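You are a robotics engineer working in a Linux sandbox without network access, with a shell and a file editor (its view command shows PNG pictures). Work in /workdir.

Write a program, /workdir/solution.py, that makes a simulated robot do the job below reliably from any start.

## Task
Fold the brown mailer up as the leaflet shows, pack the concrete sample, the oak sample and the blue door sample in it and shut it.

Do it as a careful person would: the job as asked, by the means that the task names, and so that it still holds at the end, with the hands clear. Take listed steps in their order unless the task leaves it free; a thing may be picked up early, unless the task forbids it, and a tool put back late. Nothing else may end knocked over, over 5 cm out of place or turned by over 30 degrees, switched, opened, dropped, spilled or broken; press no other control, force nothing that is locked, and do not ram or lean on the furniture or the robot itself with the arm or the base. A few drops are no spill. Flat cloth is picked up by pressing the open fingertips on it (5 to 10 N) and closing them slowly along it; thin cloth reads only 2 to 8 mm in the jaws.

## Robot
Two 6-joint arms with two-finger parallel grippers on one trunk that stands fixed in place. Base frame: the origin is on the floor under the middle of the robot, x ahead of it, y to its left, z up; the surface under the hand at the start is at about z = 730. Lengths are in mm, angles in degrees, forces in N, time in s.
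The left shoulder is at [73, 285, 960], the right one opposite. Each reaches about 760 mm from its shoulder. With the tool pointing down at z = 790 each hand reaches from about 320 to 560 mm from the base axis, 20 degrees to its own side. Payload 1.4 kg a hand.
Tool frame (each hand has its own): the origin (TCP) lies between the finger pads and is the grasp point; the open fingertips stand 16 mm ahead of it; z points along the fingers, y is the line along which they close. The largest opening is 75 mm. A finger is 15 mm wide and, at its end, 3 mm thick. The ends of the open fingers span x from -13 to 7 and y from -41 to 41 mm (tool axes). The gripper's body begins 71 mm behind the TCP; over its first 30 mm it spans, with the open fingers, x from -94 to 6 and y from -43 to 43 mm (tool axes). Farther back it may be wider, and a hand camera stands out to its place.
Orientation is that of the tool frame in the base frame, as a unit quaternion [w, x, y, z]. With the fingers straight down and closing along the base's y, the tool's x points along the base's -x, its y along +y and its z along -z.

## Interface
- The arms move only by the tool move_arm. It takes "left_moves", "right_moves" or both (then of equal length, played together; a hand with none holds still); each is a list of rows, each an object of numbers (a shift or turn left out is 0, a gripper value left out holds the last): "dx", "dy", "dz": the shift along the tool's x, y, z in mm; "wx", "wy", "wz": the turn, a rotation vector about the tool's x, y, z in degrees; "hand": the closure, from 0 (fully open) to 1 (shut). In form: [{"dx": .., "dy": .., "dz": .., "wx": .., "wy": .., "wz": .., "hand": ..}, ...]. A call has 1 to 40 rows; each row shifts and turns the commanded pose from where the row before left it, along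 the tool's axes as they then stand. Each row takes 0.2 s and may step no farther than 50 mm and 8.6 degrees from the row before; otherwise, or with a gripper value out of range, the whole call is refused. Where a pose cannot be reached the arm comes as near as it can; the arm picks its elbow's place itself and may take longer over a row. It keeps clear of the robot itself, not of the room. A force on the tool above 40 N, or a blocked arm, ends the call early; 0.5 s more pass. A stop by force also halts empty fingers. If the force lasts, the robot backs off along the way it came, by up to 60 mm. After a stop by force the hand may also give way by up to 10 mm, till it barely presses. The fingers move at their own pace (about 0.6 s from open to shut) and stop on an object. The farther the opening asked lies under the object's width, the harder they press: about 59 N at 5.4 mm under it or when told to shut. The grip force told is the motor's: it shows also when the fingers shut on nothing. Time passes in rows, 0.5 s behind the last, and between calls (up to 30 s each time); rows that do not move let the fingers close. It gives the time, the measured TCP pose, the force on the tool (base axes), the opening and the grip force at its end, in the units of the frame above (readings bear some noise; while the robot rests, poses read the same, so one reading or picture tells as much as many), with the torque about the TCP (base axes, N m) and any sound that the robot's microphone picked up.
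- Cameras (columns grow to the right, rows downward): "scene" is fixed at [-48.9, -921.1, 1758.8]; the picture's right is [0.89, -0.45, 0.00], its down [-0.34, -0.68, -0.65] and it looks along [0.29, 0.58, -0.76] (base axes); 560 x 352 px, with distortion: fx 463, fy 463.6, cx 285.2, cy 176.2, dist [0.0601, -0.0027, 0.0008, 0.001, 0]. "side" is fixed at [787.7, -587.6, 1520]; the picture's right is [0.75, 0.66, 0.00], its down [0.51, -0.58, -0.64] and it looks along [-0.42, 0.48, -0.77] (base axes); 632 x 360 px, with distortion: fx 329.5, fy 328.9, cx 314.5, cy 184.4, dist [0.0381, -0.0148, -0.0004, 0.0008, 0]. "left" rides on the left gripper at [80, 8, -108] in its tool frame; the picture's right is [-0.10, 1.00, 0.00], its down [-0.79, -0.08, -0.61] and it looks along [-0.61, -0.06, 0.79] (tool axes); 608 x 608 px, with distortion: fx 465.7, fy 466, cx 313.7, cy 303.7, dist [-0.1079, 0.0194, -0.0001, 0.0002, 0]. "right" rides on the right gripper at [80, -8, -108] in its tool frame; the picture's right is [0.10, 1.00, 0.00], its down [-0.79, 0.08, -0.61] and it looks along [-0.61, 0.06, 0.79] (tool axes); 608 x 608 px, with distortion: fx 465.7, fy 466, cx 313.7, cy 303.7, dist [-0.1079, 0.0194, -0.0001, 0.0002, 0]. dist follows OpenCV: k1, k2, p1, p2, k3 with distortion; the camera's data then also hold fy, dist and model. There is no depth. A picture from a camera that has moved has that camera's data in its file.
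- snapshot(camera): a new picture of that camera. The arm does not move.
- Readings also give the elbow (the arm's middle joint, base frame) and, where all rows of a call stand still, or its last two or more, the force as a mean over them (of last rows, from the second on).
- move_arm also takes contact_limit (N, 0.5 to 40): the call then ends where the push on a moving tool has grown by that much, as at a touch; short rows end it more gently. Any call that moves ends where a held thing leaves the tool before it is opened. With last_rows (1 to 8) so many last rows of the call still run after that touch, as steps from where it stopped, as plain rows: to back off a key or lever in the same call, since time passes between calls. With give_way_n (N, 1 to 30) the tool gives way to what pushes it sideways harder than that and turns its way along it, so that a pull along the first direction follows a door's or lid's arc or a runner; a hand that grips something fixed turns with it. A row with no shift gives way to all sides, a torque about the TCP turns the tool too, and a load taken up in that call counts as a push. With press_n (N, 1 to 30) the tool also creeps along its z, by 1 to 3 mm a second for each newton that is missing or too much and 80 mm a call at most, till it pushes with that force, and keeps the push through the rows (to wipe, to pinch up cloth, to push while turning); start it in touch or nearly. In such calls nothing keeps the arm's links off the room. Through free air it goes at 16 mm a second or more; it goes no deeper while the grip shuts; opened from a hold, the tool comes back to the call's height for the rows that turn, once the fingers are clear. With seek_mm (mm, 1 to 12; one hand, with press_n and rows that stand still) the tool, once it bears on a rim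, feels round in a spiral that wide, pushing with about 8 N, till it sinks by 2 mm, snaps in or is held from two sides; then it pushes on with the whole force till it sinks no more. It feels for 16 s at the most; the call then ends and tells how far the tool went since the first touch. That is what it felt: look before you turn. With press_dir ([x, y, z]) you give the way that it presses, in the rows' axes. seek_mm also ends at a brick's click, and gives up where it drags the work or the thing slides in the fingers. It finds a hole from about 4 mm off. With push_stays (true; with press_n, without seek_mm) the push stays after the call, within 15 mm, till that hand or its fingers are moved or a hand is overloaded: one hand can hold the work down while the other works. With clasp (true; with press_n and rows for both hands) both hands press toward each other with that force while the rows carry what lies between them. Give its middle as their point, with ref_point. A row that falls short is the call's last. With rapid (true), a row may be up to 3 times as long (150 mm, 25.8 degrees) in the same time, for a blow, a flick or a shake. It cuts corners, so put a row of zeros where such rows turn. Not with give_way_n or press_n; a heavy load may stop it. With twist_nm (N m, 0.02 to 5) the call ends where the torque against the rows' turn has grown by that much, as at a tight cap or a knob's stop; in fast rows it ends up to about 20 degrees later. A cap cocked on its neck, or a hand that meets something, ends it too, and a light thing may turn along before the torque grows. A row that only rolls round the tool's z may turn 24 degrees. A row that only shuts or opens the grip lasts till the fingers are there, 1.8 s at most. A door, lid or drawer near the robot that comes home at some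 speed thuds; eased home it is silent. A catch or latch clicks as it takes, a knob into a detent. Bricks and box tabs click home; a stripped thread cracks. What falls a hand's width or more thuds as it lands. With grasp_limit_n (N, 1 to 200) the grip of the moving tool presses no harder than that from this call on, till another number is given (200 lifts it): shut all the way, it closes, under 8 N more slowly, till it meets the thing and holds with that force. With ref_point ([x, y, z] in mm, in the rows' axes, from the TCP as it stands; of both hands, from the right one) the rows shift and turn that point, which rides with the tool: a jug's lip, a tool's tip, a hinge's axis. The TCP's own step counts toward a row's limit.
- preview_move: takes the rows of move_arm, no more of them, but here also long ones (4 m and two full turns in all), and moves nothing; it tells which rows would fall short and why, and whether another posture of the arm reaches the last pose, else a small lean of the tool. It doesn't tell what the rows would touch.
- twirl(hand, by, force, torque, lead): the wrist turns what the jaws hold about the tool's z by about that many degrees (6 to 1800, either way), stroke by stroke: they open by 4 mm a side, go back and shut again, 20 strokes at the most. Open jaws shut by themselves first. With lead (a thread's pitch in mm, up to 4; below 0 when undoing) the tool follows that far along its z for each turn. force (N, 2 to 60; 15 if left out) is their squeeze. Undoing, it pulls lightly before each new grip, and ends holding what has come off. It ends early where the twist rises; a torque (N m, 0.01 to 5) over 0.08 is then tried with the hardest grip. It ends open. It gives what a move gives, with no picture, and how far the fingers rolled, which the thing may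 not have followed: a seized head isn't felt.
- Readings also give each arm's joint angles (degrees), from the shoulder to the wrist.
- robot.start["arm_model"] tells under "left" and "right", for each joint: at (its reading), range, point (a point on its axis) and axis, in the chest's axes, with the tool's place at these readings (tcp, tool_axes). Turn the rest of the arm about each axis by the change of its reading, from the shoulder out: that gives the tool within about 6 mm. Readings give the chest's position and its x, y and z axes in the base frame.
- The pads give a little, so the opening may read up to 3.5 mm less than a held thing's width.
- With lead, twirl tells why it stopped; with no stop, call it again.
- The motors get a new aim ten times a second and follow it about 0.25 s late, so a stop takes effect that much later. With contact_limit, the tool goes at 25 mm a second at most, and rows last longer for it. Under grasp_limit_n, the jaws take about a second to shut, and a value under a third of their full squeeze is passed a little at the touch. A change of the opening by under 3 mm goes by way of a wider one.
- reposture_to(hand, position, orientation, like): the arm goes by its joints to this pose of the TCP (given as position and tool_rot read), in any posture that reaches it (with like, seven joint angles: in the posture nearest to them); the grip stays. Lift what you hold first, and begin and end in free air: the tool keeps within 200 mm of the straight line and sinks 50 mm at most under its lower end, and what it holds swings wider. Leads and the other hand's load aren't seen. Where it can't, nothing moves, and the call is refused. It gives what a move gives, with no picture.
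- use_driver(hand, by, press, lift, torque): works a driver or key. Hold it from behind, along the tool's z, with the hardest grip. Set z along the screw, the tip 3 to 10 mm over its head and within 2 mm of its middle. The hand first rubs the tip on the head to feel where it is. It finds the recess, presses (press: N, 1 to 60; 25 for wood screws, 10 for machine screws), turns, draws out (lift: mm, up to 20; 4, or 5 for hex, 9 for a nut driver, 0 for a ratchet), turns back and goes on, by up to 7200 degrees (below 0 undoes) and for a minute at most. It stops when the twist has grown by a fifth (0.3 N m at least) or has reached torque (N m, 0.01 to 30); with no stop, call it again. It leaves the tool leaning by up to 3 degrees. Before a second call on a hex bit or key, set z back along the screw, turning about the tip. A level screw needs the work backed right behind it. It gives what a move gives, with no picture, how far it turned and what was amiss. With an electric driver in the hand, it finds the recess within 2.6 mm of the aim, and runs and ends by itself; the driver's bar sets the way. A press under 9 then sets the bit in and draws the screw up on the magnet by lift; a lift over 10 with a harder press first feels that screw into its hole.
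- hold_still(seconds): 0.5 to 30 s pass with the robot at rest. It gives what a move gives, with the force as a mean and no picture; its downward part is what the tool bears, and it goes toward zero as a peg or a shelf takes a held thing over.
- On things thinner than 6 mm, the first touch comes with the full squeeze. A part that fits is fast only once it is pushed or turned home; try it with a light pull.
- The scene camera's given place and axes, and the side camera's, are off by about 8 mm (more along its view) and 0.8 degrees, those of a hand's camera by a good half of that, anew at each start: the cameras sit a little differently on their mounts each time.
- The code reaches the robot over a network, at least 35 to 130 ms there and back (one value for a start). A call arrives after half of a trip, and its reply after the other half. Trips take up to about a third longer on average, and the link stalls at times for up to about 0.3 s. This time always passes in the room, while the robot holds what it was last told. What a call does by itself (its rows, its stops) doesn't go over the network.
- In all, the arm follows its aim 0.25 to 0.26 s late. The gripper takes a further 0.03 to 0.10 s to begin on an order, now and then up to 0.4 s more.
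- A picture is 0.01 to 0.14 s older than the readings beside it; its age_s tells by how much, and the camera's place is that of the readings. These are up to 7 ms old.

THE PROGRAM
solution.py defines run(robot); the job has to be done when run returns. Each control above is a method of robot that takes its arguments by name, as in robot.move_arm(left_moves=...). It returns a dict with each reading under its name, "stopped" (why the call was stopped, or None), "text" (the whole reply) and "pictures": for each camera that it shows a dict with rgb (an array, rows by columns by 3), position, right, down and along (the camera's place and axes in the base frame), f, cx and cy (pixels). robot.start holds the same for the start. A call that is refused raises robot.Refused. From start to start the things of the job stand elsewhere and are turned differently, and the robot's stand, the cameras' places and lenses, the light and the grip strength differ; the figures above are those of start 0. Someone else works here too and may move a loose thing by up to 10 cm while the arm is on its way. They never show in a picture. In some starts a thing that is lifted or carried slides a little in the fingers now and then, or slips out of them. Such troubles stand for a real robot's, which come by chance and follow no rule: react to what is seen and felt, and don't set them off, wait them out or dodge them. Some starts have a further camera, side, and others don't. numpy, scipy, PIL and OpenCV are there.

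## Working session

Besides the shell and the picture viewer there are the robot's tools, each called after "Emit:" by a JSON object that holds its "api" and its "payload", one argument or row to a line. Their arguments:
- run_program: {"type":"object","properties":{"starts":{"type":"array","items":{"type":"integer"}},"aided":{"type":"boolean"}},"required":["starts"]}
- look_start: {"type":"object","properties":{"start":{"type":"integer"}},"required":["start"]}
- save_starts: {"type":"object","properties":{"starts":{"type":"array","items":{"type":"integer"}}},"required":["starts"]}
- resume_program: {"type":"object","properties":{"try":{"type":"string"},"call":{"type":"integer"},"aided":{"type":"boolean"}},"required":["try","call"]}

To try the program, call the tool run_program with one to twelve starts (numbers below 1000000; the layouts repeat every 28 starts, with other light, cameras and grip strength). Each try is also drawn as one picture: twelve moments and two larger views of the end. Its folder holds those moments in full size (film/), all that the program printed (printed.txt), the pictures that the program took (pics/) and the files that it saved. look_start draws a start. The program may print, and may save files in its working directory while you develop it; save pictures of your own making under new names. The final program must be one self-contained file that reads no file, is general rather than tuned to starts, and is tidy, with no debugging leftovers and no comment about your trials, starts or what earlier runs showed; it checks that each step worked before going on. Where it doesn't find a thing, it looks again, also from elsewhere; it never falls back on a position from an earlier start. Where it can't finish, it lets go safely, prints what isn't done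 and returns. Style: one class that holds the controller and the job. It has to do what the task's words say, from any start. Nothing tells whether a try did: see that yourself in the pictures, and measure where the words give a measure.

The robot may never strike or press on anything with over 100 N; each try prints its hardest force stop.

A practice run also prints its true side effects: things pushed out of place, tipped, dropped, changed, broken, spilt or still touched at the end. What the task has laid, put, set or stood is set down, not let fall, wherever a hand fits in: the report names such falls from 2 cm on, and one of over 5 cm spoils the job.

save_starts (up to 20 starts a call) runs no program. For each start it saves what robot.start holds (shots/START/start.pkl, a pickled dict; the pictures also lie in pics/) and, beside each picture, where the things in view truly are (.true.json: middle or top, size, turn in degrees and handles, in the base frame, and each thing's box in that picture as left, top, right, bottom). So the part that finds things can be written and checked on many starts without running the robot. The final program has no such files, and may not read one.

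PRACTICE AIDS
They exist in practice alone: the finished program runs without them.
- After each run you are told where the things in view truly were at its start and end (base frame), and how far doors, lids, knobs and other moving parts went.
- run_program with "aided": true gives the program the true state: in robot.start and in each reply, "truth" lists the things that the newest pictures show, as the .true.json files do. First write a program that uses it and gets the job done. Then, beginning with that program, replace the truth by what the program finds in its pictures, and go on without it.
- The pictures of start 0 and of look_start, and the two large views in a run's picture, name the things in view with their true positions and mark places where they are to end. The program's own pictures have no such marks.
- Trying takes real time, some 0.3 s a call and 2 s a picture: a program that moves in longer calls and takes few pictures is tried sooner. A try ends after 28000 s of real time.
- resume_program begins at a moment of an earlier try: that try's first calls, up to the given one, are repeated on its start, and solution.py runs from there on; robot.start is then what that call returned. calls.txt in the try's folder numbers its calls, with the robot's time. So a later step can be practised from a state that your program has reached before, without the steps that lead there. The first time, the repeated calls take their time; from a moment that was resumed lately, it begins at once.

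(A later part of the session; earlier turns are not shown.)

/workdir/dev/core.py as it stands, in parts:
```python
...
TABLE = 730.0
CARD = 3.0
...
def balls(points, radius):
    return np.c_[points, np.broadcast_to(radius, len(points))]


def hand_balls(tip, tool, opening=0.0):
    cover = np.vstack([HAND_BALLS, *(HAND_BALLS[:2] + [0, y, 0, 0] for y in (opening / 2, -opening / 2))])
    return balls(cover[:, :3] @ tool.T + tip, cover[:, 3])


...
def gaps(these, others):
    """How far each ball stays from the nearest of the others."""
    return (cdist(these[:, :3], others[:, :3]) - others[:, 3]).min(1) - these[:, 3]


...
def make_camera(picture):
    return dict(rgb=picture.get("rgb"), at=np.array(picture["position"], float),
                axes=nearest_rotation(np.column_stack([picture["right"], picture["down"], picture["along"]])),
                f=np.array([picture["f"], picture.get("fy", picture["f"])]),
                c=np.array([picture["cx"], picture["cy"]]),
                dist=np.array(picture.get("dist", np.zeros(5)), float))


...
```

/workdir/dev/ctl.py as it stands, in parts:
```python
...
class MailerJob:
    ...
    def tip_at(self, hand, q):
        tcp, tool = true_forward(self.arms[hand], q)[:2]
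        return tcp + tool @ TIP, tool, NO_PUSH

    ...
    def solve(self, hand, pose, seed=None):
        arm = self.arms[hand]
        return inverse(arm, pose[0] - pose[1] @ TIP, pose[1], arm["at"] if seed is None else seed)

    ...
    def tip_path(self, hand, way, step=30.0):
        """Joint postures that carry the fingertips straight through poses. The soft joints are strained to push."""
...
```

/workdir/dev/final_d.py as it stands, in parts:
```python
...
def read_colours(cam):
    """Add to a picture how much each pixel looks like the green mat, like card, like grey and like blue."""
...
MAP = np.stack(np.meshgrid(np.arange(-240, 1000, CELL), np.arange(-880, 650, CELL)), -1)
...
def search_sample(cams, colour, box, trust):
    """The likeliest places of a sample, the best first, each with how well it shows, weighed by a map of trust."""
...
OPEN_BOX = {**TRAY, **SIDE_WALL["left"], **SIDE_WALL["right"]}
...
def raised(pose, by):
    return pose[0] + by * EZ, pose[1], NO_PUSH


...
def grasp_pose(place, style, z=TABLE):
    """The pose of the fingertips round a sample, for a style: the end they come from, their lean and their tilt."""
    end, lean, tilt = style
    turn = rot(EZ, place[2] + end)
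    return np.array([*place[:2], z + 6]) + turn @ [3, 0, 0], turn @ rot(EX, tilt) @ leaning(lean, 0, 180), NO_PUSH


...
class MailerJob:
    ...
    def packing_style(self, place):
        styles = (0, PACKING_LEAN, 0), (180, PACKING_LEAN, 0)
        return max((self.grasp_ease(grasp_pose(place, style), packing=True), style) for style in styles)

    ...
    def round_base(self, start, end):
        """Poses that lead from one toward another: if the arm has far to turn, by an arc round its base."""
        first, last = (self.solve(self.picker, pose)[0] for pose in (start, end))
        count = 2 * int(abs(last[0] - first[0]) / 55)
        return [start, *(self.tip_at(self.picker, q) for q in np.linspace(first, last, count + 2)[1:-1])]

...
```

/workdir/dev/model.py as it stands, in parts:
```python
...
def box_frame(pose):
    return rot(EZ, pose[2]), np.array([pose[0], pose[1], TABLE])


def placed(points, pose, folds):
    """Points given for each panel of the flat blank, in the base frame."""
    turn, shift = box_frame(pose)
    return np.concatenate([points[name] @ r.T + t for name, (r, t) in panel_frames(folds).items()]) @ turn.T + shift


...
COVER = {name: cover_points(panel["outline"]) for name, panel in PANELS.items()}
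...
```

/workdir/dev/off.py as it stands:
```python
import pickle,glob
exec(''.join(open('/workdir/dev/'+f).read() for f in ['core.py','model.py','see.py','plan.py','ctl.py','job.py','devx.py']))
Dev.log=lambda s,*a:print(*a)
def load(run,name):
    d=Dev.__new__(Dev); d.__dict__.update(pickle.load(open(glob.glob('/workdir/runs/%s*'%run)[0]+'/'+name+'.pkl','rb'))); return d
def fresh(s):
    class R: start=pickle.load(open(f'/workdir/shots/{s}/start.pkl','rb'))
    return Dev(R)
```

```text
truly, at the end (base frame, mm): brown mailer middle [390.0, -39.0, 731.0], turned -89.0 degrees; concrete sample middle [389.0, -98.0, 741.0], turned -85.0 degrees; brown mailer inside top [394.0, -39.0, 733.0], turned -89.0 degrees; oak sample middle [388.0, 24.0, 741.0], turned 85.0 degrees; blue door sample middle [385.0, -39.0, 741.0], turned -90.0 degrees; brown mailer left wall top middle [388.0, 61.0, 805.0], turned to 83.0 degrees (shut 90.0, open 0.0); brown mailer left front ear middle [352.0, 61.0, 768.0], turned to 89.5 degrees (shut 90.0, open 0.0); brown mailer left lid wing middle [390.0, 53.0, 775.0], turned to 89.2 degrees (shut 90.0, open 0.0); brown mailer left outer wall middle [388.0, 64.0, 768.0], turned to 89.7 degrees (shut 90.0, open 0.0); brown mailer left inner wall middle [388.0, 57.0, 769.0], turned to 96.4 degrees (shut 90.0, open 0.0); brown mailer right wall top middle [391.0, -139.0, 805.0], turned to 82.9 degrees (shut 90.0, open 0.0); brown mailer lid middle [390.0, -39.0, 802.0], turned to 91.2 degrees (shut 90.0, open 0.0); brown mailer left back ear middle [421.0, 61.0, 766.0], turned to 89.6 degrees (shut 90.0, open 0.0); brown mailer front wall middle [326.0, -40.0, 768.0], turned to 86.4 degrees (shut 90.0, open 0.0); brown mailer tuck flap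 middle [331.0, -40.0, 767.0], turned to 88.4 degrees (shut 90.0, open 0.0); brown mailer right front ear middle [355.0, -140.0, 768.0], turned to 89.5 degrees (shut 90.0, open 0.0)
truly, parts that move: brown mailer front wall turns from 90 (shut) to 0 (open) degrees: 0 at the start, 0 to 145.4 on the way, 86.4 at the end; brown mailer left front ear turns from 90 (shut) to 0 (open) degrees: -0 at the start, -24.3 to 149.5 on the way, 89.5 at the end; brown mailer left outer wall turns from 90 (shut) to 0 (open) degrees: 0 at the start, -0.1 to 90.3 on the way, 89.7 at the end; brown mailer left inner wall turns from 90 (shut) to 0 (open) degrees: 0 at the start, 0 to 111 on the way, 96.4 at the end; brown mailer left wall top turns from 90 (shut) to 0 (open) degrees: 0 at the start, -0.9 to 98.2 on the way, 83 at the end; brown mailer back wall turns from 90 (shut) to 0 (open) degrees: -0 at the start, -0 to 91.1 on the way, 91 at the end; brown mailer left back ear turns from 90 (shut) to 0 (open) degrees: 0 at the start, -3.6 to 154.3 on the way, 89.6 at the end; brown mailer right front ear turns from 90 (shut) to 0 (open) degrees: -0 at the start, -24.3 to 151.6 on the way, 89.5 at the end
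The mailer is folded, packed and shut.

start 182: the program ran to its end; ended at 1180 s after 661 calls; force stops 0; side effects: none; picture: runs/092_start182/film.png
truly, at the start (base frame, mm): brown mailer middle [370.0, -131.0, 731.0], turned -122.0 degrees; concrete sample middle [257.0, 238.0, 738.0], turned -25.0 degrees; brown mailer inside top [373.0, -133.0, 733.0], turned -122.0 degrees; oak sample middle [258.0, 79.0, 738.0], turned 138.0 degrees; blue door sample middle [491.0, 213.0, 738.0], turned 165.0 degrees; brown mailer front wall middle [287.0, -78.0, 731.0], turned to 0.0 degrees (shut 90.0, open 0.0); brown mailer left front ear middle [356.0, 29.0, 731.0], turned to -0.0 degrees (shut 90.0, open 0.0); brown mailer left outer wall middle [445.0, -12.0, 731.0], turned to 0.0 degrees (shut 90.0, open 0.0); brown mailer right front ear middle [220.0, -187.0, 731.0], turned to -0.0 degrees (shut 90.0, open 0.0); brown mailer back wall middle [453.0, -183.0, 731.0], turned to -0.0 degrees (shut 90.0, open 0.0); brown mailer right outer wall middle [295.0, -249.0, 731.0], turned to 0.0 degrees (shut 90.0, open 0.0); brown mailer left wall top middle [466.0, 21.0, 731.0], turned to 0.0 degrees (shut 90.0, open 0.0); brown mailer left inner wall middle [487.0, 55.0, 731.0], turned to 0.0 degrees (shut 90.0, open 0.0); brown mailer left back ear middle [520.0, -74.0, 731.0], turned to 0.0 degrees (shut 90.0, open 0.0); brown mailer right wall top middle [274.0, -283.0, 731.0], turned to 0.0 degrees (shut 90.0, open 0.0); brown mailer right back ear middle [383.0, -290.0, 731.0], turned to 0.0 degrees (shut 90.0, open 0.0)
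truly, at the end (base frame, mm): brown mailer middle [387.0, -40.0, 731.0], turned -90.0 degrees; concrete sample middle [378.0, -89.0, 741.0], turned -90.0 degrees; brown mailer inside top [391.0, -40.0, 733.0], turned -90.0 degrees; oak sample middle [406.0, 89.0, 738.0], turned -91.0 degrees; blue door sample middle [383.0, -40.0, 741.0], turned 90.0 degrees; brown mailer left wall top middle [388.0, 60.0, 805.0], turned to 82.6 degrees (shut 90.0, open 0.0); brown mailer left front ear middle [352.0, 60.0, 768.0], turned to 89.5 degrees (shut 90.0, open 0.0); brown mailer left lid wing middle [389.0, 52.0, 775.0], turned to 89.2 degrees (shut 90.0, open 0.0); brown mailer right wall top middle [387.0, -141.0, 805.0], turned to 82.8 degrees (shut 90.0, open 0.0); brown mailer left outer wall middle [388.0, 63.0, 768.0], turned to 89.7 degrees (shut 90.0, open 0.0); brown mailer left inner wall middle [388.0, 56.0, 769.0], turned to 96.8 degrees (shut 90.0, open 0.0); brown mailer lid middle [387.0, -40.0, 802.0], turned to 91.2 degrees (shut 90.0, open 0.0); brown mailer left back ear middle [421.0, 59.0, 766.0], turned to 89.6 degrees (shut 90.0, open 0.0); brown mailer right front ear middle [351.0, -140.0, 768.0], turned to 89.5 degrees (shut 90.0, open 0.0); brown mailer front wall middle [324.0, -40.0, 768.0], turned to 86.6 degrees (shut 90.0, open 0.0); brown mailer tuck flap middle [328.0, -40.0, 767.0], turned to 88.4 degrees (shut 90.0, open 0.0)
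truly, parts that move: brown mailer front wall turns from 90 (shut) to 0 (open) degrees: 0 at the start, -0.2 to 144.4 on the way, 86.6 at the end; brown mailer left front ear turns from 90 (shut) to 0 (open) degrees: -0 at the start, -21.6 to 150.1 on the way, 89.5 at the end; brown mailer left outer wall turns from 90 (shut) to 0 (open) degrees: 0 at the start, -0.2 to 90.3 on the way, 89.7 at the end; brown mailer right front ear turns from 90 (shut) to 0 (open) degrees: -0 at the start, -21.6 to 151.4 on the way, 89.5 at the end; brown mailer back wall turns from 90 (shut) to 0 (open) degrees: -0 at the start, -0 to 91.1 on the way, 91 at the end; brown mailer right outer wall turns from 90 (shut) to 0 (open) degrees: 0 at the start, -0.1 to 90.4 on the way, 89.7 at the end; brown mailer left wall top turns from 90 (shut) to 0 (open) degrees: 0 at the start, -0.9 to 97.6 on the way, 82.6 at the end; brown mailer left inner wall turns from 90 (shut) to 0 (open) degrees: 0 at the start, 0 to 111.5 on the way, 96.8 at the end
While I tried to move the samples out of the blank's way: stopped in row 15 (left hand): the held thing left the tool; the commanded pose is now the measured one
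The finger slipped off a flap's edge.
While I tried to pack the samples: the fingers missed the oak sample
The mailer is folded, packed and shut.

start 183: the program ran to its end; ended at 1016 s after 549 calls; force stops 0; side effects: none; picture: runs/092_start183/film.png
truly, at the start (base frame, mm): brown mailer middle [473.0, -152.0, 731.0], turned -127.0 degrees; concrete sample middle [298.0, 233.0, 738.0], turned 150.0 degrees; brown mailer inside top [476.0, -155.0, 733.0], turned -127.0 degrees; oak sample middle [405.0, 235.0, 738.0], turned 137.0 degrees; blue door sample middle [513.0, 235.0, 738.0], turned -104.0 degrees; brown mailer right front ear middle [319.0, -196.0, 731.0], turned to -0.0 degrees (shut 90.0, open 0.0); brown mailer front wall middle [395.0, -93.0, 731.0], turned to 0.0 degrees (shut 90.0, open 0.0); brown mailer right outer wall middle [388.0, -264.0, 731.0], turned to -0.0 degrees (shut 90.0, open 0.0); brown mailer right wall top middle [364.0, -296.0, 731.0], turned to 0.0 degrees (shut 90.0, open 0.0); spout bush middle [300.0, 425.0, 747.0], turned -90.0 degrees; spout trim ring middle [370.0, 425.0, 736.0], turned -90.0 degrees; brown mailer right inner wall middle [341.0, -327.0, 731.0], turned to 0.0 degrees (shut 90.0, open 0.0); soap nozzle middle [461.0, 411.0, 742.0], turned 80.0 degrees; brown mailer left front ear middle [472.0, 8.0, 731.0], turned to -0.0 degrees (shut 90.0, open 0.0); swivel spout middle [509.0, 487.0, 842.0], turned 50.0 degrees; brown mailer right back ear middle [473.0, -312.0, 731.0], turned to 0.0 degrees (shut 90.0, open 0.0)
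truly, at the end (base frame, mm): brown mailer middle [390.0, -48.0, 731.0], turned -90.0 degrees; concrete sample middle [384.0, -110.0, 741.0], turned 93.0 degrees; brown mailer inside top [394.0, -48.0, 733.0], turned -90.0 degrees; oak sample middle [385.0, 14.0, 741.0], turned 86.0 degrees; blue door sample middle [384.0, -48.0, 741.0], turned -91.0 degrees; brown mailer left wall top middle [390.0, 52.0, 805.0], turned to 83.2 degrees (shut 90.0, open 0.0); brown mailer right wall top middle [390.0, -148.0, 805.0], turned to 84.4 degrees (shut 90.0, open 0.0); brown mailer left front ear middle [353.0, 52.0, 768.0], turned to 89.6 degrees (shut 90.0, open 0.0); brown mailer left lid wing middle [391.0, 43.0, 775.0], turned to 92.0 degrees (shut 90.0, open 0.0); brown mailer right front ear middle [354.0, -148.0, 768.0], turned to 89.5 degrees (shut 90.0, open 0.0); brown mailer left outer wall middle [390.0, 56.0, 768.0], turned to 89.7 degrees (shut 90.0, open 0.0); brown mailer left inner wall middle [390.0, 49.0, 769.0], turned to 96.2 degrees (shut 90.0, open 0.0); brown mailer lid middle [390.0, -48.0, 802.0], turned to 91.2 degrees (shut 90.0, open 0.0); brown mailer right outer wall middle [390.0, -151.0, 768.0], turned to 89.7 degrees (shut 90.0, open 0.0); brown mailer right lid wing middle [391.0, -139.0, 775.0], turned to 91.8 degrees (shut 90.0, open 0.0); brown mailer right inner wall middle [390.0, -144.0, 769.0], turned to 95.0 degrees (shut 90.0, open 0.0)
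truly, parts that move: brown mailer right front ear turns from 90 (shut) to 0 (open) degrees: -0 at the start, -29 to 150.8 on the way, 89.5 at the end; brown mailer front wall turns from 90 (shut) to 0 (open) degrees: 0 at the start, 0 to 147.5 on the way, 86.2 at the end; brown mailer right outer wall turns from 90 (shut) to 0 (open) degrees: -0 at the start, -0.1 to 90.3 on the way, 89.7 at the end; brown mailer right wall top turns from 90 (shut) to 0 (open) degrees: 0 at the start, -0.1 to 98.9 on the way, 84.4 at the end; brown mailer right inner wall turns from 90 (shut) to 0 (open) degrees: 0 at the start, -0.1 to 110.2 on the way, 95 at the end; brown mailer left front ear turns from 90 (shut) to 0 (open) degrees: -0 at the start, -29 to 157.9 on the way, 89.6 at the end; brown mailer right back ear turns from 90 (shut) to 0 (open) degrees: 0 at the start, -1.2 to 152.5 on the way, 89.6 at the end; brown mailer right lid wing turns from 90 (shut) to 0 (open) degrees: 0 at the start, 0 to 172 on the way, 91.8 at the end
The mailer is folded, packed and shut.

start 184: the program ran to its end; ended at 1095 s after 627 calls; force stops 0; side effects: none; picture: runs/092_start184/film.png
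truly, at the start (base frame, mm): brown mailer middle [417.0, -233.0, 731.0], turned -141.0 degrees; concrete sample middle [399.0, 152.0, 738.0], turned -116.0 degrees; brown mailer inside top [419.0, -236.0, 733.0], turned -141.0 degrees; oak sample middle [641.0, 55.0, 738.0], turned -94.0 degrees; blue door sample middle [319.0, -27.0, 738.0], turned -175.0 degrees; brown mailer front wall middle [355.0, -157.0, 731.0], turned to 0.0 degrees (shut 90.0, open 0.0); brown mailer right front ear middle [257.0, -237.0, 731.0], turned to -0.0 degrees (shut 90.0, open 0.0); brown mailer right outer wall middle [307.0, -320.0, 731.0], turned to 0.0 degrees (shut 90.0, open 0.0); brown mailer right wall top middle [276.0, -345.0, 731.0], turned to 0.0 degrees (shut 90.0, open 0.0); brown mailer left front ear middle [456.0, -78.0, 731.0], turned to -0.0 degrees (shut 90.0, open 0.0); brown mailer back wall middle [478.0, -309.0, 731.0], turned to -0.0 degrees (shut 90.0, open 0.0); brown mailer right back ear middle [377.0, -388.0, 731.0], turned to 0.0 degrees (shut 90.0, open 0.0); brown mailer left outer wall middle [526.0, -145.0, 731.0], turned to 0.0 degrees (shut 90.0, open 0.0); brown mailer right inner wall middle [246.0, -370.0, 731.0], turned to 0.0 degrees (shut 90.0, open 0.0); soap nozzle middle [411.0, 311.0, 742.0], turned 80.0 degrees; spout bush middle [250.0, 325.0, 747.0], turned -90.0 degrees
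truly, at the end (base frame, mm): brown mailer middle [392.0, -40.0, 731.0], turned -90.0 degrees; concrete sample middle [388.0, -98.0, 741.0], turned -87.0 degrees; brown mailer inside top [396.0, -40.0, 733.0], turned -90.0 degrees; oak sample middle [389.0, 19.0, 741.0], turned -94.0 degrees; blue door sample middle [387.0, -40.0, 741.0], turned -91.0 degrees; brown mailer left wall top middle [392.0, 60.0, 805.0], turned to 82.3 degrees (shut 90.0, open 0.0); brown mailer left front ear middle [355.0, 60.0, 768.0], turned to 89.5 degrees (shut 90.0, open 0.0); brown mailer left lid wing middle [393.0, 52.0, 775.0], turned to 89.6 degrees (shut 90.0, open 0.0); brown mailer left outer wall middle [392.0, 63.0, 768.0], turned to 89.7 degrees (shut 90.0, open 0.0); brown mailer left inner wall middle [392.0, 56.0, 769.0], turned to 97.1 degrees (shut 90.0, open 0.0); brown mailer right wall top middle [392.0, -141.0, 805.0], turned to 84.0 degrees (shut 90.0, open 0.0); brown mailer lid middle [392.0, -40.0, 802.0], turned to 91.2 degrees (shut 90.0, open 0.0); brown mailer left back ear middle [425.0, 60.0, 766.0], turned to 89.6 degrees (shut 90.0, open 0.0); brown mailer front wall middle [328.0, -40.0, 768.0], turned to 86.3 degrees (shut 90.0, open 0.0); brown mailer right front ear middle [356.0, -140.0, 768.0], turned to 89.5 degrees (shut 90.0, open 0.0); brown mailer tuck flap middle [333.0, -40.0, 767.0], turned to 88.4 degrees (shut 90.0, open 0.0)
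truly, parts that move: brown mailer front wall turns from 90 (shut) to 0 (open) degrees: 0 at the start, -0.2 to 145 on the way, 86.3 at the end; brown mailer right front ear turns from 90 (shut) to 0 (open) degrees: -0 at the start, -23.2 to 152 on the way, 89.5 at the end; brown mailer right outer wall turns from 90 (shut) to 0 (open) degrees: 0 at the start, -0.1 to 90.4 on the way, 89.7 at the end; brown mailer right wall top turns from 90 (shut) to 0 (open) degrees: 0 at the start, -0.2 to 98.1 on the way, 84 at the end; brown mailer left front ear turns from 90 (shut) to 0 (open) degrees: -0 at the start, -23.2 to 148.7 on the way, 89.5 at the end; brown mailer back wall turns from 90 (shut) to 0 (open) degrees: -0 at the start, -0.1 to 91.1 on the way, 91 at the end; brown mailer right back ear turns from 90 (shut) to 0 (open) degrees: 0 at the start, -1.2 to 153.3 on the way, 89.6 at the end; brown mailer left outer wall turns from 90 (shut) to 0 (open) degrees: 0 at the start, -0.1 to 90.3 on the way, 89.7 at the end
While I tried to move the samples out of the blank's way: the fingers missed the oak sample
The mailer is folded, packed and shut.

start 185: the program ran to its end; ended at 1092 s after 621 calls; force stops 1, the hardest at 40 N; side effects: none; picture: runs/092_start185/film.png
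truly, at the start (base frame, mm): brown mailer middle [497.0, -192.0, 731.0], turned 170.0 degrees; concrete sample middle [383.0, 34.0, 738.0], turned -111.0 degrees; brown mailer inside top [496.0, -196.0, 733.0], turned 170.0 degrees; oak sample middle [540.0, 173.0, 738.0], turned -31.0 degrees; blue door sample middle [514.0, 70.0, 738.0], turned 167.0 degrees; brown mailer right outer wall middle [359.0, -168.0, 731.0], turned to 0.0 degrees (shut 90.0, open 0.0); brown mailer right wall top middle [320.0, -161.0, 731.0], turned to 0.0 degrees (shut 90.0, open 0.0); brown mailer right inner wall middle [281.0, -154.0, 731.0], turned to 0.0 degrees (shut 90.0, open 0.0); brown mailer right back ear middle [355.0, -265.0, 731.0], turned to 0.0 degrees (shut 90.0, open 0.0); brown mailer right front ear middle [388.0, -75.0, 731.0], turned to -0.0 degrees (shut 90.0, open 0.0); brown mailer back wall middle [480.0, -289.0, 731.0], turned to -0.0 degrees (shut 90.0, open 0.0); brown mailer right lid wing middle [346.0, -363.0, 731.0], turned to 0.0 degrees (shut 90.0, open 0.0); brown mailer front wall middle [514.0, -95.0, 731.0], turned to 0.0 degrees (shut 90.0, open 0.0); spout bush middle [300.0, 325.0, 747.0], turned -90.0 degrees; spout trim ring middle [370.0, 325.0, 736.0], turned -90.0 degrees; brown mailer lid middle [464.0, -383.0, 731.0], turned to -0.0 degrees (shut 90.0, open 0.0)
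truly, at the end (base frame, mm): brown mailer middle [397.0, -40.0, 731.0], turned -90.0 degrees; concrete sample middle [392.0, -101.0, 741.0], turned -86.0 degrees; oak sample middle [393.0, 19.0, 741.0], turned -95.0 degrees; blue door sample middle [393.0, -42.0, 741.0], turned -92.0 degrees; brown mailer left wall top middle [397.0, 60.0, 805.0], turned to 82.8 degrees (shut 90.0, open 0.0); brown mailer left front ear middle [361.0, 60.0, 768.0], turned to 89.5 degrees (shut 90.0, open 0.0); brown mailer left lid wing middle [398.0, 52.0, 775.0], turned to 89.8 degrees (shut 90.0, open 0.0); brown mailer left outer wall middle [397.0, 64.0, 768.0], turned to 89.7 degrees (shut 90.0, open 0.0); brown mailer left inner wall middle [397.0, 57.0, 769.0], turned to 96.6 degrees (shut 90.0, open 0.0); brown mailer right wall top middle [397.0, -140.0, 805.0], turned to 83.5 degrees (shut 90.0, open 0.0); brown mailer lid middle [397.0, -40.0, 802.0], turned to 91.2 degrees (shut 90.0, open 0.0); brown mailer left back ear middle [430.0, 60.0, 766.0], turned to 89.6 degrees (shut 90.0, open 0.0); brown mailer front wall middle [333.0, -40.0, 768.0], turned to 86.5 degrees (shut 90.0, open 0.0); brown mailer right front ear middle [361.0, -140.0, 768.0], turned to 89.5 degrees (shut 90.0, open 0.0); brown mailer tuck flap middle [338.0, -40.0, 767.0], turned to 88.4 degrees (shut 90.0, open 0.0); brown mailer right outer wall middle [397.0, -143.0, 768.0], turned to 89.7 degrees (shut 90.0, open 0.0)
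truly, parts that move: brown mailer right outer wall turns from 90 (shut) to 0 (open) degrees: 0 at the start, -0.1 to 90.4 on the way, 89.7 at the end; brown mailer right wall top turns from 90 (shut) to 0 (open) degrees: 0 at the start, -0.1 to 98.3 on the way, 83.5 at the end; brown mailer right inner wall turns from 90 (shut) to 0 (open) degrees: 0 at the start, -0.1 to 111.4 on the way, 95.9 at the end; brown mailer right back ear turns from 90 (shut) to 0 (open) degrees: 0 at the start, -1.3 to 152.3 on the way, 89.6 at the end; brown mailer right front ear turns from 90 (shut) to 0 (open) degrees: -0 at the start, -27.9 to 153.2 on the way, 89.5 at the end; brown mailer back wall turns from 90 (shut) to 0 (open) degrees: -0 at the start, -0 to 91.1 on the way, 91 at the end; brown mailer right lid wing turns from 90 (shut) to 0 (open) degrees: 0 at the start, 0 to 169.6 on the way, 89.2 at the end; brown mailer front wall turns from 90 (shut) to 0 (open) degrees: 0 at the start, 0 to 147.2 on the way, 86.5 at the end
While I tried to move the mailer: stopped in row 8 (left hand): the force on the tool passed its limit at 40 N (the readings are from after the stop); the commanded pose is now the measured one
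The finger slipped off a flap's edge.
The mailer is folded, packed and shut.

start 186: the program ran to its end; ended at 1075 s after 603 calls; force stops 1, the hardest at 40 N; side effects: none; picture: runs/092_start186/film.png
truly, at the start (base frame, mm): brown mailer middle [408.0, -212.0, 731.0], turned -116.0 degrees; concrete sample middle [437.0, 198.0, 738.0], turned -21.0 degrees; brown mailer inside top [412.0, -213.0, 733.0], turned -116.0 degrees; oak sample middle [306.0, 191.0, 738.0], turned -17.0 degrees; blue door sample middle [614.0, 69.0, 738.0], turned 63.0 degrees; brown mailer front wall middle [321.0, -168.0, 731.0], turned to 0.0 degrees (shut 90.0, open 0.0); brown mailer right front ear middle [265.0, -283.0, 731.0], turned to -0.0 degrees (shut 90.0, open 0.0); brown mailer right outer wall middle [347.0, -337.0, 731.0], turned to 0.0 degrees (shut 90.0, open 0.0); brown mailer left front ear middle [378.0, -54.0, 731.0], turned to -0.0 degrees (shut 90.0, open 0.0); brown mailer right wall top middle [329.0, -373.0, 731.0], turned to 0.0 degrees (shut 90.0, open 0.0); brown mailer left inner wall middle [505.0, -15.0, 731.0], turned to 0.0 degrees (shut 90.0, open 0.0); brown mailer back wall middle [496.0, -255.0, 731.0], turned to -0.0 degrees (shut 90.0, open 0.0); brown mailer left wall top middle [488.0, -50.0, 731.0], turned to 0.0 degrees (shut 90.0, open 0.0); brown mailer left outer wall middle [470.0, -86.0, 731.0], turned to 0.0 degrees (shut 90.0, open 0.0); brown mailer right back ear middle [439.0, -369.0, 731.0], turned to 0.0 degrees (shut 90.0, open 0.0); brown mailer right inner wall middle [312.0, -408.0, 731.0], turned to 0.0 degrees (shut 90.0, open 0.0)
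truly, at the end (base frame, mm): brown mailer middle [389.0, -43.0, 731.0], turned -90.0 degrees; concrete sample middle [381.0, -103.0, 741.0], turned -91.0 degrees; brown mailer inside top [393.0, -43.0, 733.0], turned -90.0 degrees; oak sample middle [388.0, 16.0, 741.0], turned -95.0 degrees; blue door sample middle [385.0, -43.0, 741.0], turned 89.0 degrees; brown mailer left wall top middle [389.0, 57.0, 805.0], turned to 81.3 degrees (shut 90.0, open 0.0); brown mailer left front ear middle [353.0, 57.0, 768.0], turned to 89.5 degrees (shut 90.0, open 0.0); brown mailer right wall top middle [389.0, -143.0, 805.0], turned to 85.1 degrees (shut 90.0, open 0.0); brown mailer left lid wing middle [390.0, 48.0, 775.0], turned to 91.2 degrees (shut 90.0, open 0.0); brown mailer left outer wall middle [389.0, 60.0, 768.0], turned to 89.7 degrees (shut 90.0, open 0.0); brown mailer left inner wall middle [389.0, 53.0, 770.0], turned to 98.1 degrees (shut 90.0, open 0.0); brown mailer lid middle [389.0, -43.0, 802.0], turned to 91.2 degrees (shut 90.0, open 0.0); brown mailer right front ear middle [353.0, -143.0, 768.0], turned to 89.5 degrees (shut 90.0, open 0.0); brown mailer left back ear middle [422.0, 57.0, 766.0], turned to 89.6 degrees (shut 90.0, open 0.0); brown mailer front wall middle [325.0, -43.0, 768.0], turned to 86.4 degrees (shut 90.0, open 0.0); brown mailer right outer wall middle [389.0, -147.0, 768.0], turned to 89.6 degrees (shut 90.0, open 0.0)
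truly, parts that move: brown mailer front wall turns from 90 (shut) to 0 (open) degrees: 0 at the start, -0.1 to 146.2 on the way, 86.4 at the end; brown mailer right front ear turns from 90 (shut) to 0 (open) degrees: -0 at the start, -26.6 to 153.2 on the way, 89.5 at the end; brown mailer right outer wall turns from 90 (shut) to 0 (open) degrees: 0 at the start, -0.3 to 90.4 on the way, 89.6 at the end; brown mailer left front ear turns from 90 (shut) to 0 (open) degrees: -0 at the start, -26.6 to 148.5 on the way, 89.5 at the end; brown mailer right wall top turns from 90 (shut) to 0 (open) degrees: 0 at the start, -0.2 to 96.3 on the way, 85.1 at the end; brown mailer left inner wall turns from 90 (shut) to 0 (open) degrees: 0 at the start, 0 to 112.2 on the way, 98.1 at the end; brown mailer back wall turns from 90 (shut) to 0 (open) degrees: -0 at the start, -0.1 to 91.1 on the way, 91 at the end; brown mailer left wall top turns from 90 (shut) to 0 (open) degrees: 0 at the start, -0.9 to 95.4 on the way, 81.3 at the end
While I tried to move the mailer: stopped in row 8 (right hand): the force on the tool passed its limit at 40 N (the readings are from after the stop); the commanded pose is now the measured one
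The mailer is folded, packed and shut.

start 187: the program ran to its end; ended at 1299 s after 730 calls; force stops 0; side effects: none; picture: runs/092_start187/film.png
truly, at the start (base frame, mm): brown mailer middle [431.0, -119.0, 731.0], turned -110.0 degrees; concrete sample middle [376.0, 306.0, 738.0], turned -140.0 degrees; brown mailer inside top [435.0, -120.0, 733.0], turned -110.0 degrees; oak sample middle [504.0, 248.0, 738.0], turned 136.0 degrees; blue door sample middle [634.0, 187.0, 738.0], turned 118.0 degrees; soap pump flange middle [370.0, 525.0, 760.0], turned -90.0 degrees; soap pump middle [440.0, 525.0, 778.0], turned -90.0 degrees; spout bush middle [350.0, 425.0, 747.0], turned -90.0 degrees; swivel spout middle [559.0, 487.0, 842.0], turned 50.0 degrees; spout trim ring middle [420.0, 425.0, 736.0], turned -90.0 degrees; brown mailer front wall middle [339.0, -86.0, 731.0], turned to 0.0 degrees (shut 90.0, open 0.0); brown mailer left front ear middle [383.0, 34.0, 731.0], turned to -0.0 degrees (shut 90.0, open 0.0); brown mailer right front ear middle [297.0, -206.0, 731.0], turned to -0.0 degrees (shut 90.0, open 0.0); soap nozzle middle [511.0, 411.0, 742.0], turned 80.0 degrees; brown mailer left outer wall middle [478.0, 13.0, 731.0], turned to 0.0 degrees (shut 90.0, open 0.0); brown mailer right outer wall middle [384.0, -250.0, 731.0], turned to -0.0 degrees (shut 90.0, open 0.0)
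truly, at the end (base frame, mm): brown mailer middle [384.0, -43.0, 731.0], turned -89.0 degrees; concrete sample middle [378.0, -102.0, 741.0], turned -86.0 degrees; brown mailer inside top [388.0, -43.0, 733.0], turned -89.0 degrees; oak sample middle [378.0, 18.0, 741.0], turned 87.0 degrees; blue door sample middle [381.0, -43.0, 741.0], turned 91.0 degrees; brown mailer left wall top middle [383.0, 57.0, 805.0], turned to 83.4 degrees (shut 90.0, open 0.0); brown mailer left front ear middle [347.0, 57.0, 768.0], turned to 89.5 degrees (shut 90.0, open 0.0); brown mailer right wall top middle [385.0, -143.0, 805.0], turned to 83.8 degrees (shut 90.0, open 0.0); brown mailer left lid wing middle [384.0, 49.0, 775.0], turned to 90.8 degrees (shut 90.0, open 0.0); brown mailer left outer wall middle [383.0, 61.0, 768.0], turned to 89.7 degrees (shut 90.0, open 0.0); brown mailer left inner wall middle [383.0, 54.0, 769.0], turned to 96.0 degrees (shut 90.0, open 0.0); brown mailer lid middle [384.0, -43.0, 802.0], turned to 91.2 degrees (shut 90.0, open 0.0); brown mailer left back ear middle [416.0, 58.0, 766.0], turned to 89.6 degrees (shut 90.0, open 0.0); brown mailer right front ear middle [349.0, -143.0, 768.0], turned to 89.5 degrees (shut 90.0, open 0.0); brown mailer front wall middle [320.0, -44.0, 768.0], turned to 86.5 degrees (shut 90.0, open 0.0); brown mailer tuck flap middle [325.0, -44.0, 767.0], turned to 88.4 degrees (shut 90.0, open 0.0)
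truly, parts that move: brown mailer front wall turns from 90 (shut) to 0 (open) degrees: 0 at the start, 0 to 145 on the way, 86.5 at the end; brown mailer left front ear turns from 90 (shut) to 0 (open) degrees: -0 at the start, -23.2 to 147.6 on the way, 89.5 at the end; brown mailer right front ear turns from 90 (shut) to 0 (open) degrees: -0 at the start, -23.2 to 152.5 on the way, 89.5 at the end; brown mailer left outer wall turns from 90 (shut) to 0 (open) degrees: 0 at the start, -0.1 to 90.3 on the way, 89.7 at the end; brown mailer right outer wall turns from 90 (shut) to 0 (open) degrees: -0 at the start, -0.8 to 90.4 on the way, 89.7 at the end; brown mailer right inner wall turns from 90 (shut) to 0 (open) degrees: 0 at the start, 0 to 111.5 on the way, 95.6 at the end; brown mailer right wall top turns from 90 (shut) to 0 (open) degrees: 0 at the start, -0.1 to 97.6 on the way, 83.8 at the end; brown mailer right back ear turns from 90 (shut) to 0 (open) degrees: 0 at the start, -1.2 to 152.7 on the way, 89.6 at the end
While I tried to move the samples out of the blank's way: the blue sample is not where it was
While I tried to move the samples out of the blank's way: the blue sample is not where it was
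While I tried to move the samples out of the blank's way: the blue sample is not where it was
While I tried to move the samples out of the blank's way: the blue sample is not where it was
While I tried to move the samples out of the blank's way: stopped in row 7 (left hand): the held thing left the tool; the commanded pose is now the measured one
The mailer is folded, packed and shut.
```

```bash
cd /workdir/runs/092_start182; cat printed.txt | cut -c1-150; sed -n '500,504p' calls.txt | cut -c1-300; wc -l calls.txt; ls pics | grep png | tail -48 | tr '\n' ' '
```

```text
While I tried to move the samples out of the blank's way: stopped in row 15 (left hand): the held thing left the tool; the commanded pose is now the m
The finger slipped off a flap's edge.
While I tried to pack the samples: the fingers missed the oak sample
The mailer is folded, packed and shut.
500 903.9 s move_arm
501 905.5 s move_arm
502 906.9 s move_arm
503 907.9 s move_arm
504 909.7 s move_arm
661 calls.txt
452_right.png 458_left.png 490_left.png 491_right.png 500_left.png 501_right.png 502_right.png 504_left.png 506_left.png 508_left.png 510_left.png 513_left.png 524_left.png 525_right.png 527_left.png 535_left.png 536_right.png 537_right.png 539_left.png 541_left.png 543_left.png 546_left.png 548_left.png 559_left.png 560_right.png 569_left.png 570_right.png 580_left.png 581_right.png 589_left.png 590_right.png 592_left.png 603_left.png 604_right.png 624_left.png 625_right.png 634_left.png 635_right.png 655_left.png 656_right.png 672_left.png 673_right.png 683_left.png 684_right.png 708_left.png 709_right.png 717_left.png 718_right.png 
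```

```bash
cd /workdir/runs/092_start182/pics; python - <<'EOF'
import cv2,numpy as np
n='527_left 535_left 543_left 548_left 559_left 569_left 580_left 589_left 592_left 624_left'.split()
ims=[cv2.putText(cv2.resize(cv2.imread(f+'.png'),(330,330)),f,(5,320),0,0.6,(0,255,255),2) for f in n]
cv2.imwrite('/tmp/a.png',np.vstack([np.hstack(ims[:5]),np.hstack(ims[5:])]))
EOF
```

```text
(no output)
```

View /tmp/a.png

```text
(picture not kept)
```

```bash
cd /workdir/dev; sed -n '/def look(/,$p' ctl.py; grep -n -A9 "^def hand_balls\|^def gaps" core.py model.py | cut -c1-170; cat > c.py <<'EOF'
exec(open('off.py').read())
import json
d=fresh(14); d.locked={'left','right'}; d.box=np.array([387.,-40,0]); d.folds={**d.folds,**OPEN_BOX}
j=json.load(open('/workdir/runs/092_start182/pics/548_left.json'))
j['rgb']=cv2.imread('/workdir/runs/092_start182/pics/548_left.png')[...,::-1].copy()
cam=read_colours(make_camera(j))
place,sh=search_sample([cam],'card',(d.box,d.folds),np.ones(MAP.shape[:2]))[0]; print(place,sh)
ease,style=d.packing_style(place); print(ease,style)
pose=grasp_pose(place,style); turn,shift=box_frame(d.box)
low,high=(grasp_pose([*(turn@[*xy,0]+shift)[:2],0],(0,28,0),TABLE+CARD) for xy in ((-25,225),(-25,225)))
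cover=balls(placed(COVER,d.box,OPEN_BOX),0)
way=[*d.round_base(raised(pose,40),raised(low,45)),raised(low,45),raised(high,112)]
d.aim['left']=d.solve('left',pose)[0]
for q in d.tip_path('left',way,25):
    p=d.tip_at('left',q); print(p[0].round(),round(gaps(hand_balls(*p[:2]),cover).min()),end=' | ')
EOF
python c.py
```

```text
    def look(self, hoped=None, hands=HANDS):
        """Go to the lookouts and fit the box to the pictures. Creases that were just worked start from hoped angles.

        If it fits badly, take new pictures and let it stand elsewhere, then also let all its creases go."""
        hoped = {**{wall: self.folds[wall] for wall in ("front", "back") if self.folds[wall] > 50}, **(hoped or {})}
        self.former, self.folds = self.folds, {**self.folds, **hoped}
        self.park(hands)
        fits = []
        for loose, doubt in ((hoped, 1.0), (hoped, 1.3), (self.folds, 2.0)):
            cams = [self.view(hand) for hand in hands]
            cams = [dict(cam, card=cam["card"] * (1 - self.backdrop[hand])) for hand, cam in zip(hands, cams)]
            self.keep(cams, hoped, hands)  # dev
            fit = rough_box(cams, self.box, self.folds, {name: self.former[name] for name in loose}, roam=bool(fits))
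            fit = fine_box(cams, *fit, loose)
            fits.append((doubt * max(misfit(cam, *fit) for cam in cams), *fit))
            if fits[-1][0] < 0.045:
                break
        error, self.box, self.folds = min(fits, key=lambda fit: fit[0])
        self.former = self.folds
        self.compare(np.array([100 * fit[0] for fit in fits]), hoped)  # dev
        if error > 0.15:
            raise Setback("the mailer is not in sight, or not in the shape that it should have")
core.py:149:def hand_balls(tip, tool, opening=0.0):
core.py-150-    cover = np.vstack([HAND_BALLS, *(HAND_BALLS[:2] + [0, y, 0, 0] for y in (opening / 2, -opening / 2))])
core.py-151-    return balls(cover[:, :3] @ tool.T + tip, cover[:, 3])
core.py-152-
core.py-153-
core.py-154-def arm_balls(arm, q, opening=0.0):
core.py-155-    """Balls (x, y, z, radius) that cover the hand, the forearm and the upper arm."""
core.py-156-    tcp, tool, points, _ = true_forward(arm, q)
core.py-157-    steps = np.linspace(0, 1, 5)[:, None]
core.py-158-    fore = np.vstack([points[2] + (points[3] - points[2]) * steps, points[4]])
--
core.py:163:def gaps(these, others):
core.py-164-    """How far each ball stays from the nearest of the others."""
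core.py-165-    return (cdist(these[:, :3], others[:, :3]) - others[:, 3]).min(1) - these[:, 3]
core.py-166-
core.py-167-
core.py-168-def own_gaps(fingers, fore, upper):
core.py-169-    """How far a hand stays from its upper arm, and the hand and forearm from the plate that the arms stand on."""
core.py-170-    x, y, z, radius = np.vstack([fingers, fore]).T
core.py-171-    off_plate = np.linalg.norm(np.maximum([x - 163, np.abs(y) - 450, np.abs(z - 835) - 32], 0), axis=0)
core.py-172-    return np.r_[gaps(fingers, upper), off_plate - radius]
[603.  114.5 165. ] 0.828957952733465
10.982821484948289 (180, 28, 0)
[606. 114. 756.] 18 | [606. 114. 776.] 11 | [584. 120. 777.] 13 | [562. 127. 777.] 19 | [540. 133. 778.] 18 | [518. 140. 779.] -1 | [496. 146. 780.] -14 | [474. 153. 780.] -2 | [453. 159. 781.] -7 | [431. 166. 782.] -1 | [409. 172. 783.] 17 | [387. 179. 783.] 39 | [365. 185. 784.] 60 | [365. 185. 806.] 67 | [365. 185. 829.] 78 | [365. 185. 851.] 91 | 
```

```bash
cd /workdir/dev; wc -l core.py model.py see.py plan.py ctl.py job.py; cat c.py; grep -n "def " job.py
```

```text
   219 core.py
   120 model.py
   277 see.py
   112 plan.py
   410 ctl.py
   855 job.py
  1993 total
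exec(open('off.py').read())
import json
d=fresh(14); d.locked={'left','right'}; d.box=np.array([387.,-40,0]); d.folds={**d.folds,**OPEN_BOX}
j=json.load(open('/workdir/runs/092_start182/pics/548_left.json'))
j['rgb']=cv2.imread('/workdir/runs/092_start182/pics/548_left.png')[...,::-1].copy()
cam=read_colours(make_camera(j))
place,sh=search_sample([cam],'card',(d.box,d.folds),np.ones(MAP.shape[:2]))[0]; print(place,sh)
ease,style=d.packing_style(place); print(ease,style)
pose=grasp_pose(place,style); turn,shift=box_frame(d.box)
low,high=(grasp_pose([*(turn@[*xy,0]+shift)[:2],0],(0,28,0),TABLE+CARD) for xy in ((-25,225),(-25,225)))
cover=balls(placed(COVER,d.box,OPEN_BOX),0)
way=[*d.round_base(raised(pose,40),raised(low,45)),raised(low,45),raised(high,112)]
d.aim['left']=d.solve('left',pose)[0]
for q in d.tip_path('left',way,25):
    p=d.tip_at('left',q); print(p[0].round(),round(gaps(hand_balls(*p[:2]),cover).min()),end=' | ')
3:    def achieve(self, what, done, step, hoped=None, tries=3):
18:    def withdraw(self):
26:    def box_at(self, pose):
30:    def bring_to(self, station):
36:    def at(self, point, lean, push=NO_PUSH, pad=NO_PUSH):
41:    def upright(self, hand, point):
47:    def press_on(self, poses, force, above=60.0):
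55:    def hold(self, hand, xy, lean, above=60.0):
61:    def drag(self, tracks, force):
72:    def follow(self, hand, knots, step=12.0):
77:    def slide_blank(self, goal):
81:        def path(shift, spin, count):
109:    def carry(self, goal):
111:        def pose(box, y):
116:        def reach(y):
133:    def peel(self, hand, hinge, outward, length, start, top, camera, force, sideways=0.0):
143:        def pose(angle, push, beyond=0.0, above=0.0, up=0.0):
151:        def braced(way, step):
160:        def slipped():
183:    def slip_under(self, hand, edge, outward, lean):
190:    def peel_tuck(self):
195:    def peel_front(self):
200:    def edge_height(self, side):
203:    def peel_side(self, side):
210:    def raise_front(self):
211:        def knots(*rows):
225:    def raise_back(self):
227:        def knots(*rows):
242:    def fold_ear(self, side, wall, holding):
258:    def grip_ear(self, side):
264:        def pose(angle, push=NO_PUSH):
274:    def tip_lid_back(self, hand):
276:        def pose(angle, gap=0.0):
285:    def fork(self, side, outer, top, inner, reach, force, x, lean, tilt, outside):
296:    def astride(self, side, z, force=0.0):
299:    def straddle(self, side):
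303:    def brace(self, side):
308:    def lock(self, side, clicks):
319:    def hold_box(self, hand, station):
327:    def steady_for(self, side):
341:    def rolled(self, side):
344:    def roll_side(self, side):
366:    def loosen_side(self, side, height):
371:    def fold_tray(self):
398:    def over_floor(self, points):
402:    def find_samples(self):
426:    def settle_samples(self, found):
447:    def survey(self):
463:    def clutter(self, name, place, grown):
470:    def hard_to_grasp(self, name):
473:    def grasp_ease(self, pose, packing=False):
485:    def best_style(self, place, tilts=(0, -9, 9)):
494:    def packing_style(self, place):
498:    def free_spot(self, name, style):
502:        def first_fit(spots, margins, style, packable=True):
522:    def close_look(self, name, pose):
531:    def holds_sample(self):
534:    def set_sample_down(self, pose):
543:    def empty_hand(self):
553:    def grasp(self, name, style):
565:    def round_base(self, start, end):
571:    def transfer(self, name, style, goal, above):
591:    def nudge(self, name):
602:        def promise(shift):
626:    def set_aside(self, name):
645:    def despite_trouble(self, what, step, tries):
662:    def clear_one(self):
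668:    def pack_one(self):
680:    def put_in(self, name, style):
693:    def spread(self):
703:    def pack(self):
711:    def tuck_grip(self, hand, lid, lean, back=0.0, behind=0.0, force=0.0):
717:    def grip_tuck(self, hand):
728:    def fold_wing(self, side):
742:    def bend_tuck(self):
752:    def lid_angle(self):
755:    def ready_lid(self):
763:    def lid_lean(self, lean=0.0):
766:    def clasp_lid(self, lid, tuck, reach, lean, slack, along=0.0, down=0.0):
775:    def shut_lid(self):
777:        def behind(gap):
781:        def on_lid(lid, push=NO_PUSH):
800:    def press_lid(self):
813:    def lid_down(self):
816:    def tucked(self):
820:    def close_lid(self):
824:    def shut(self):
831:    def prepare(self):
843:    def work(self):
```

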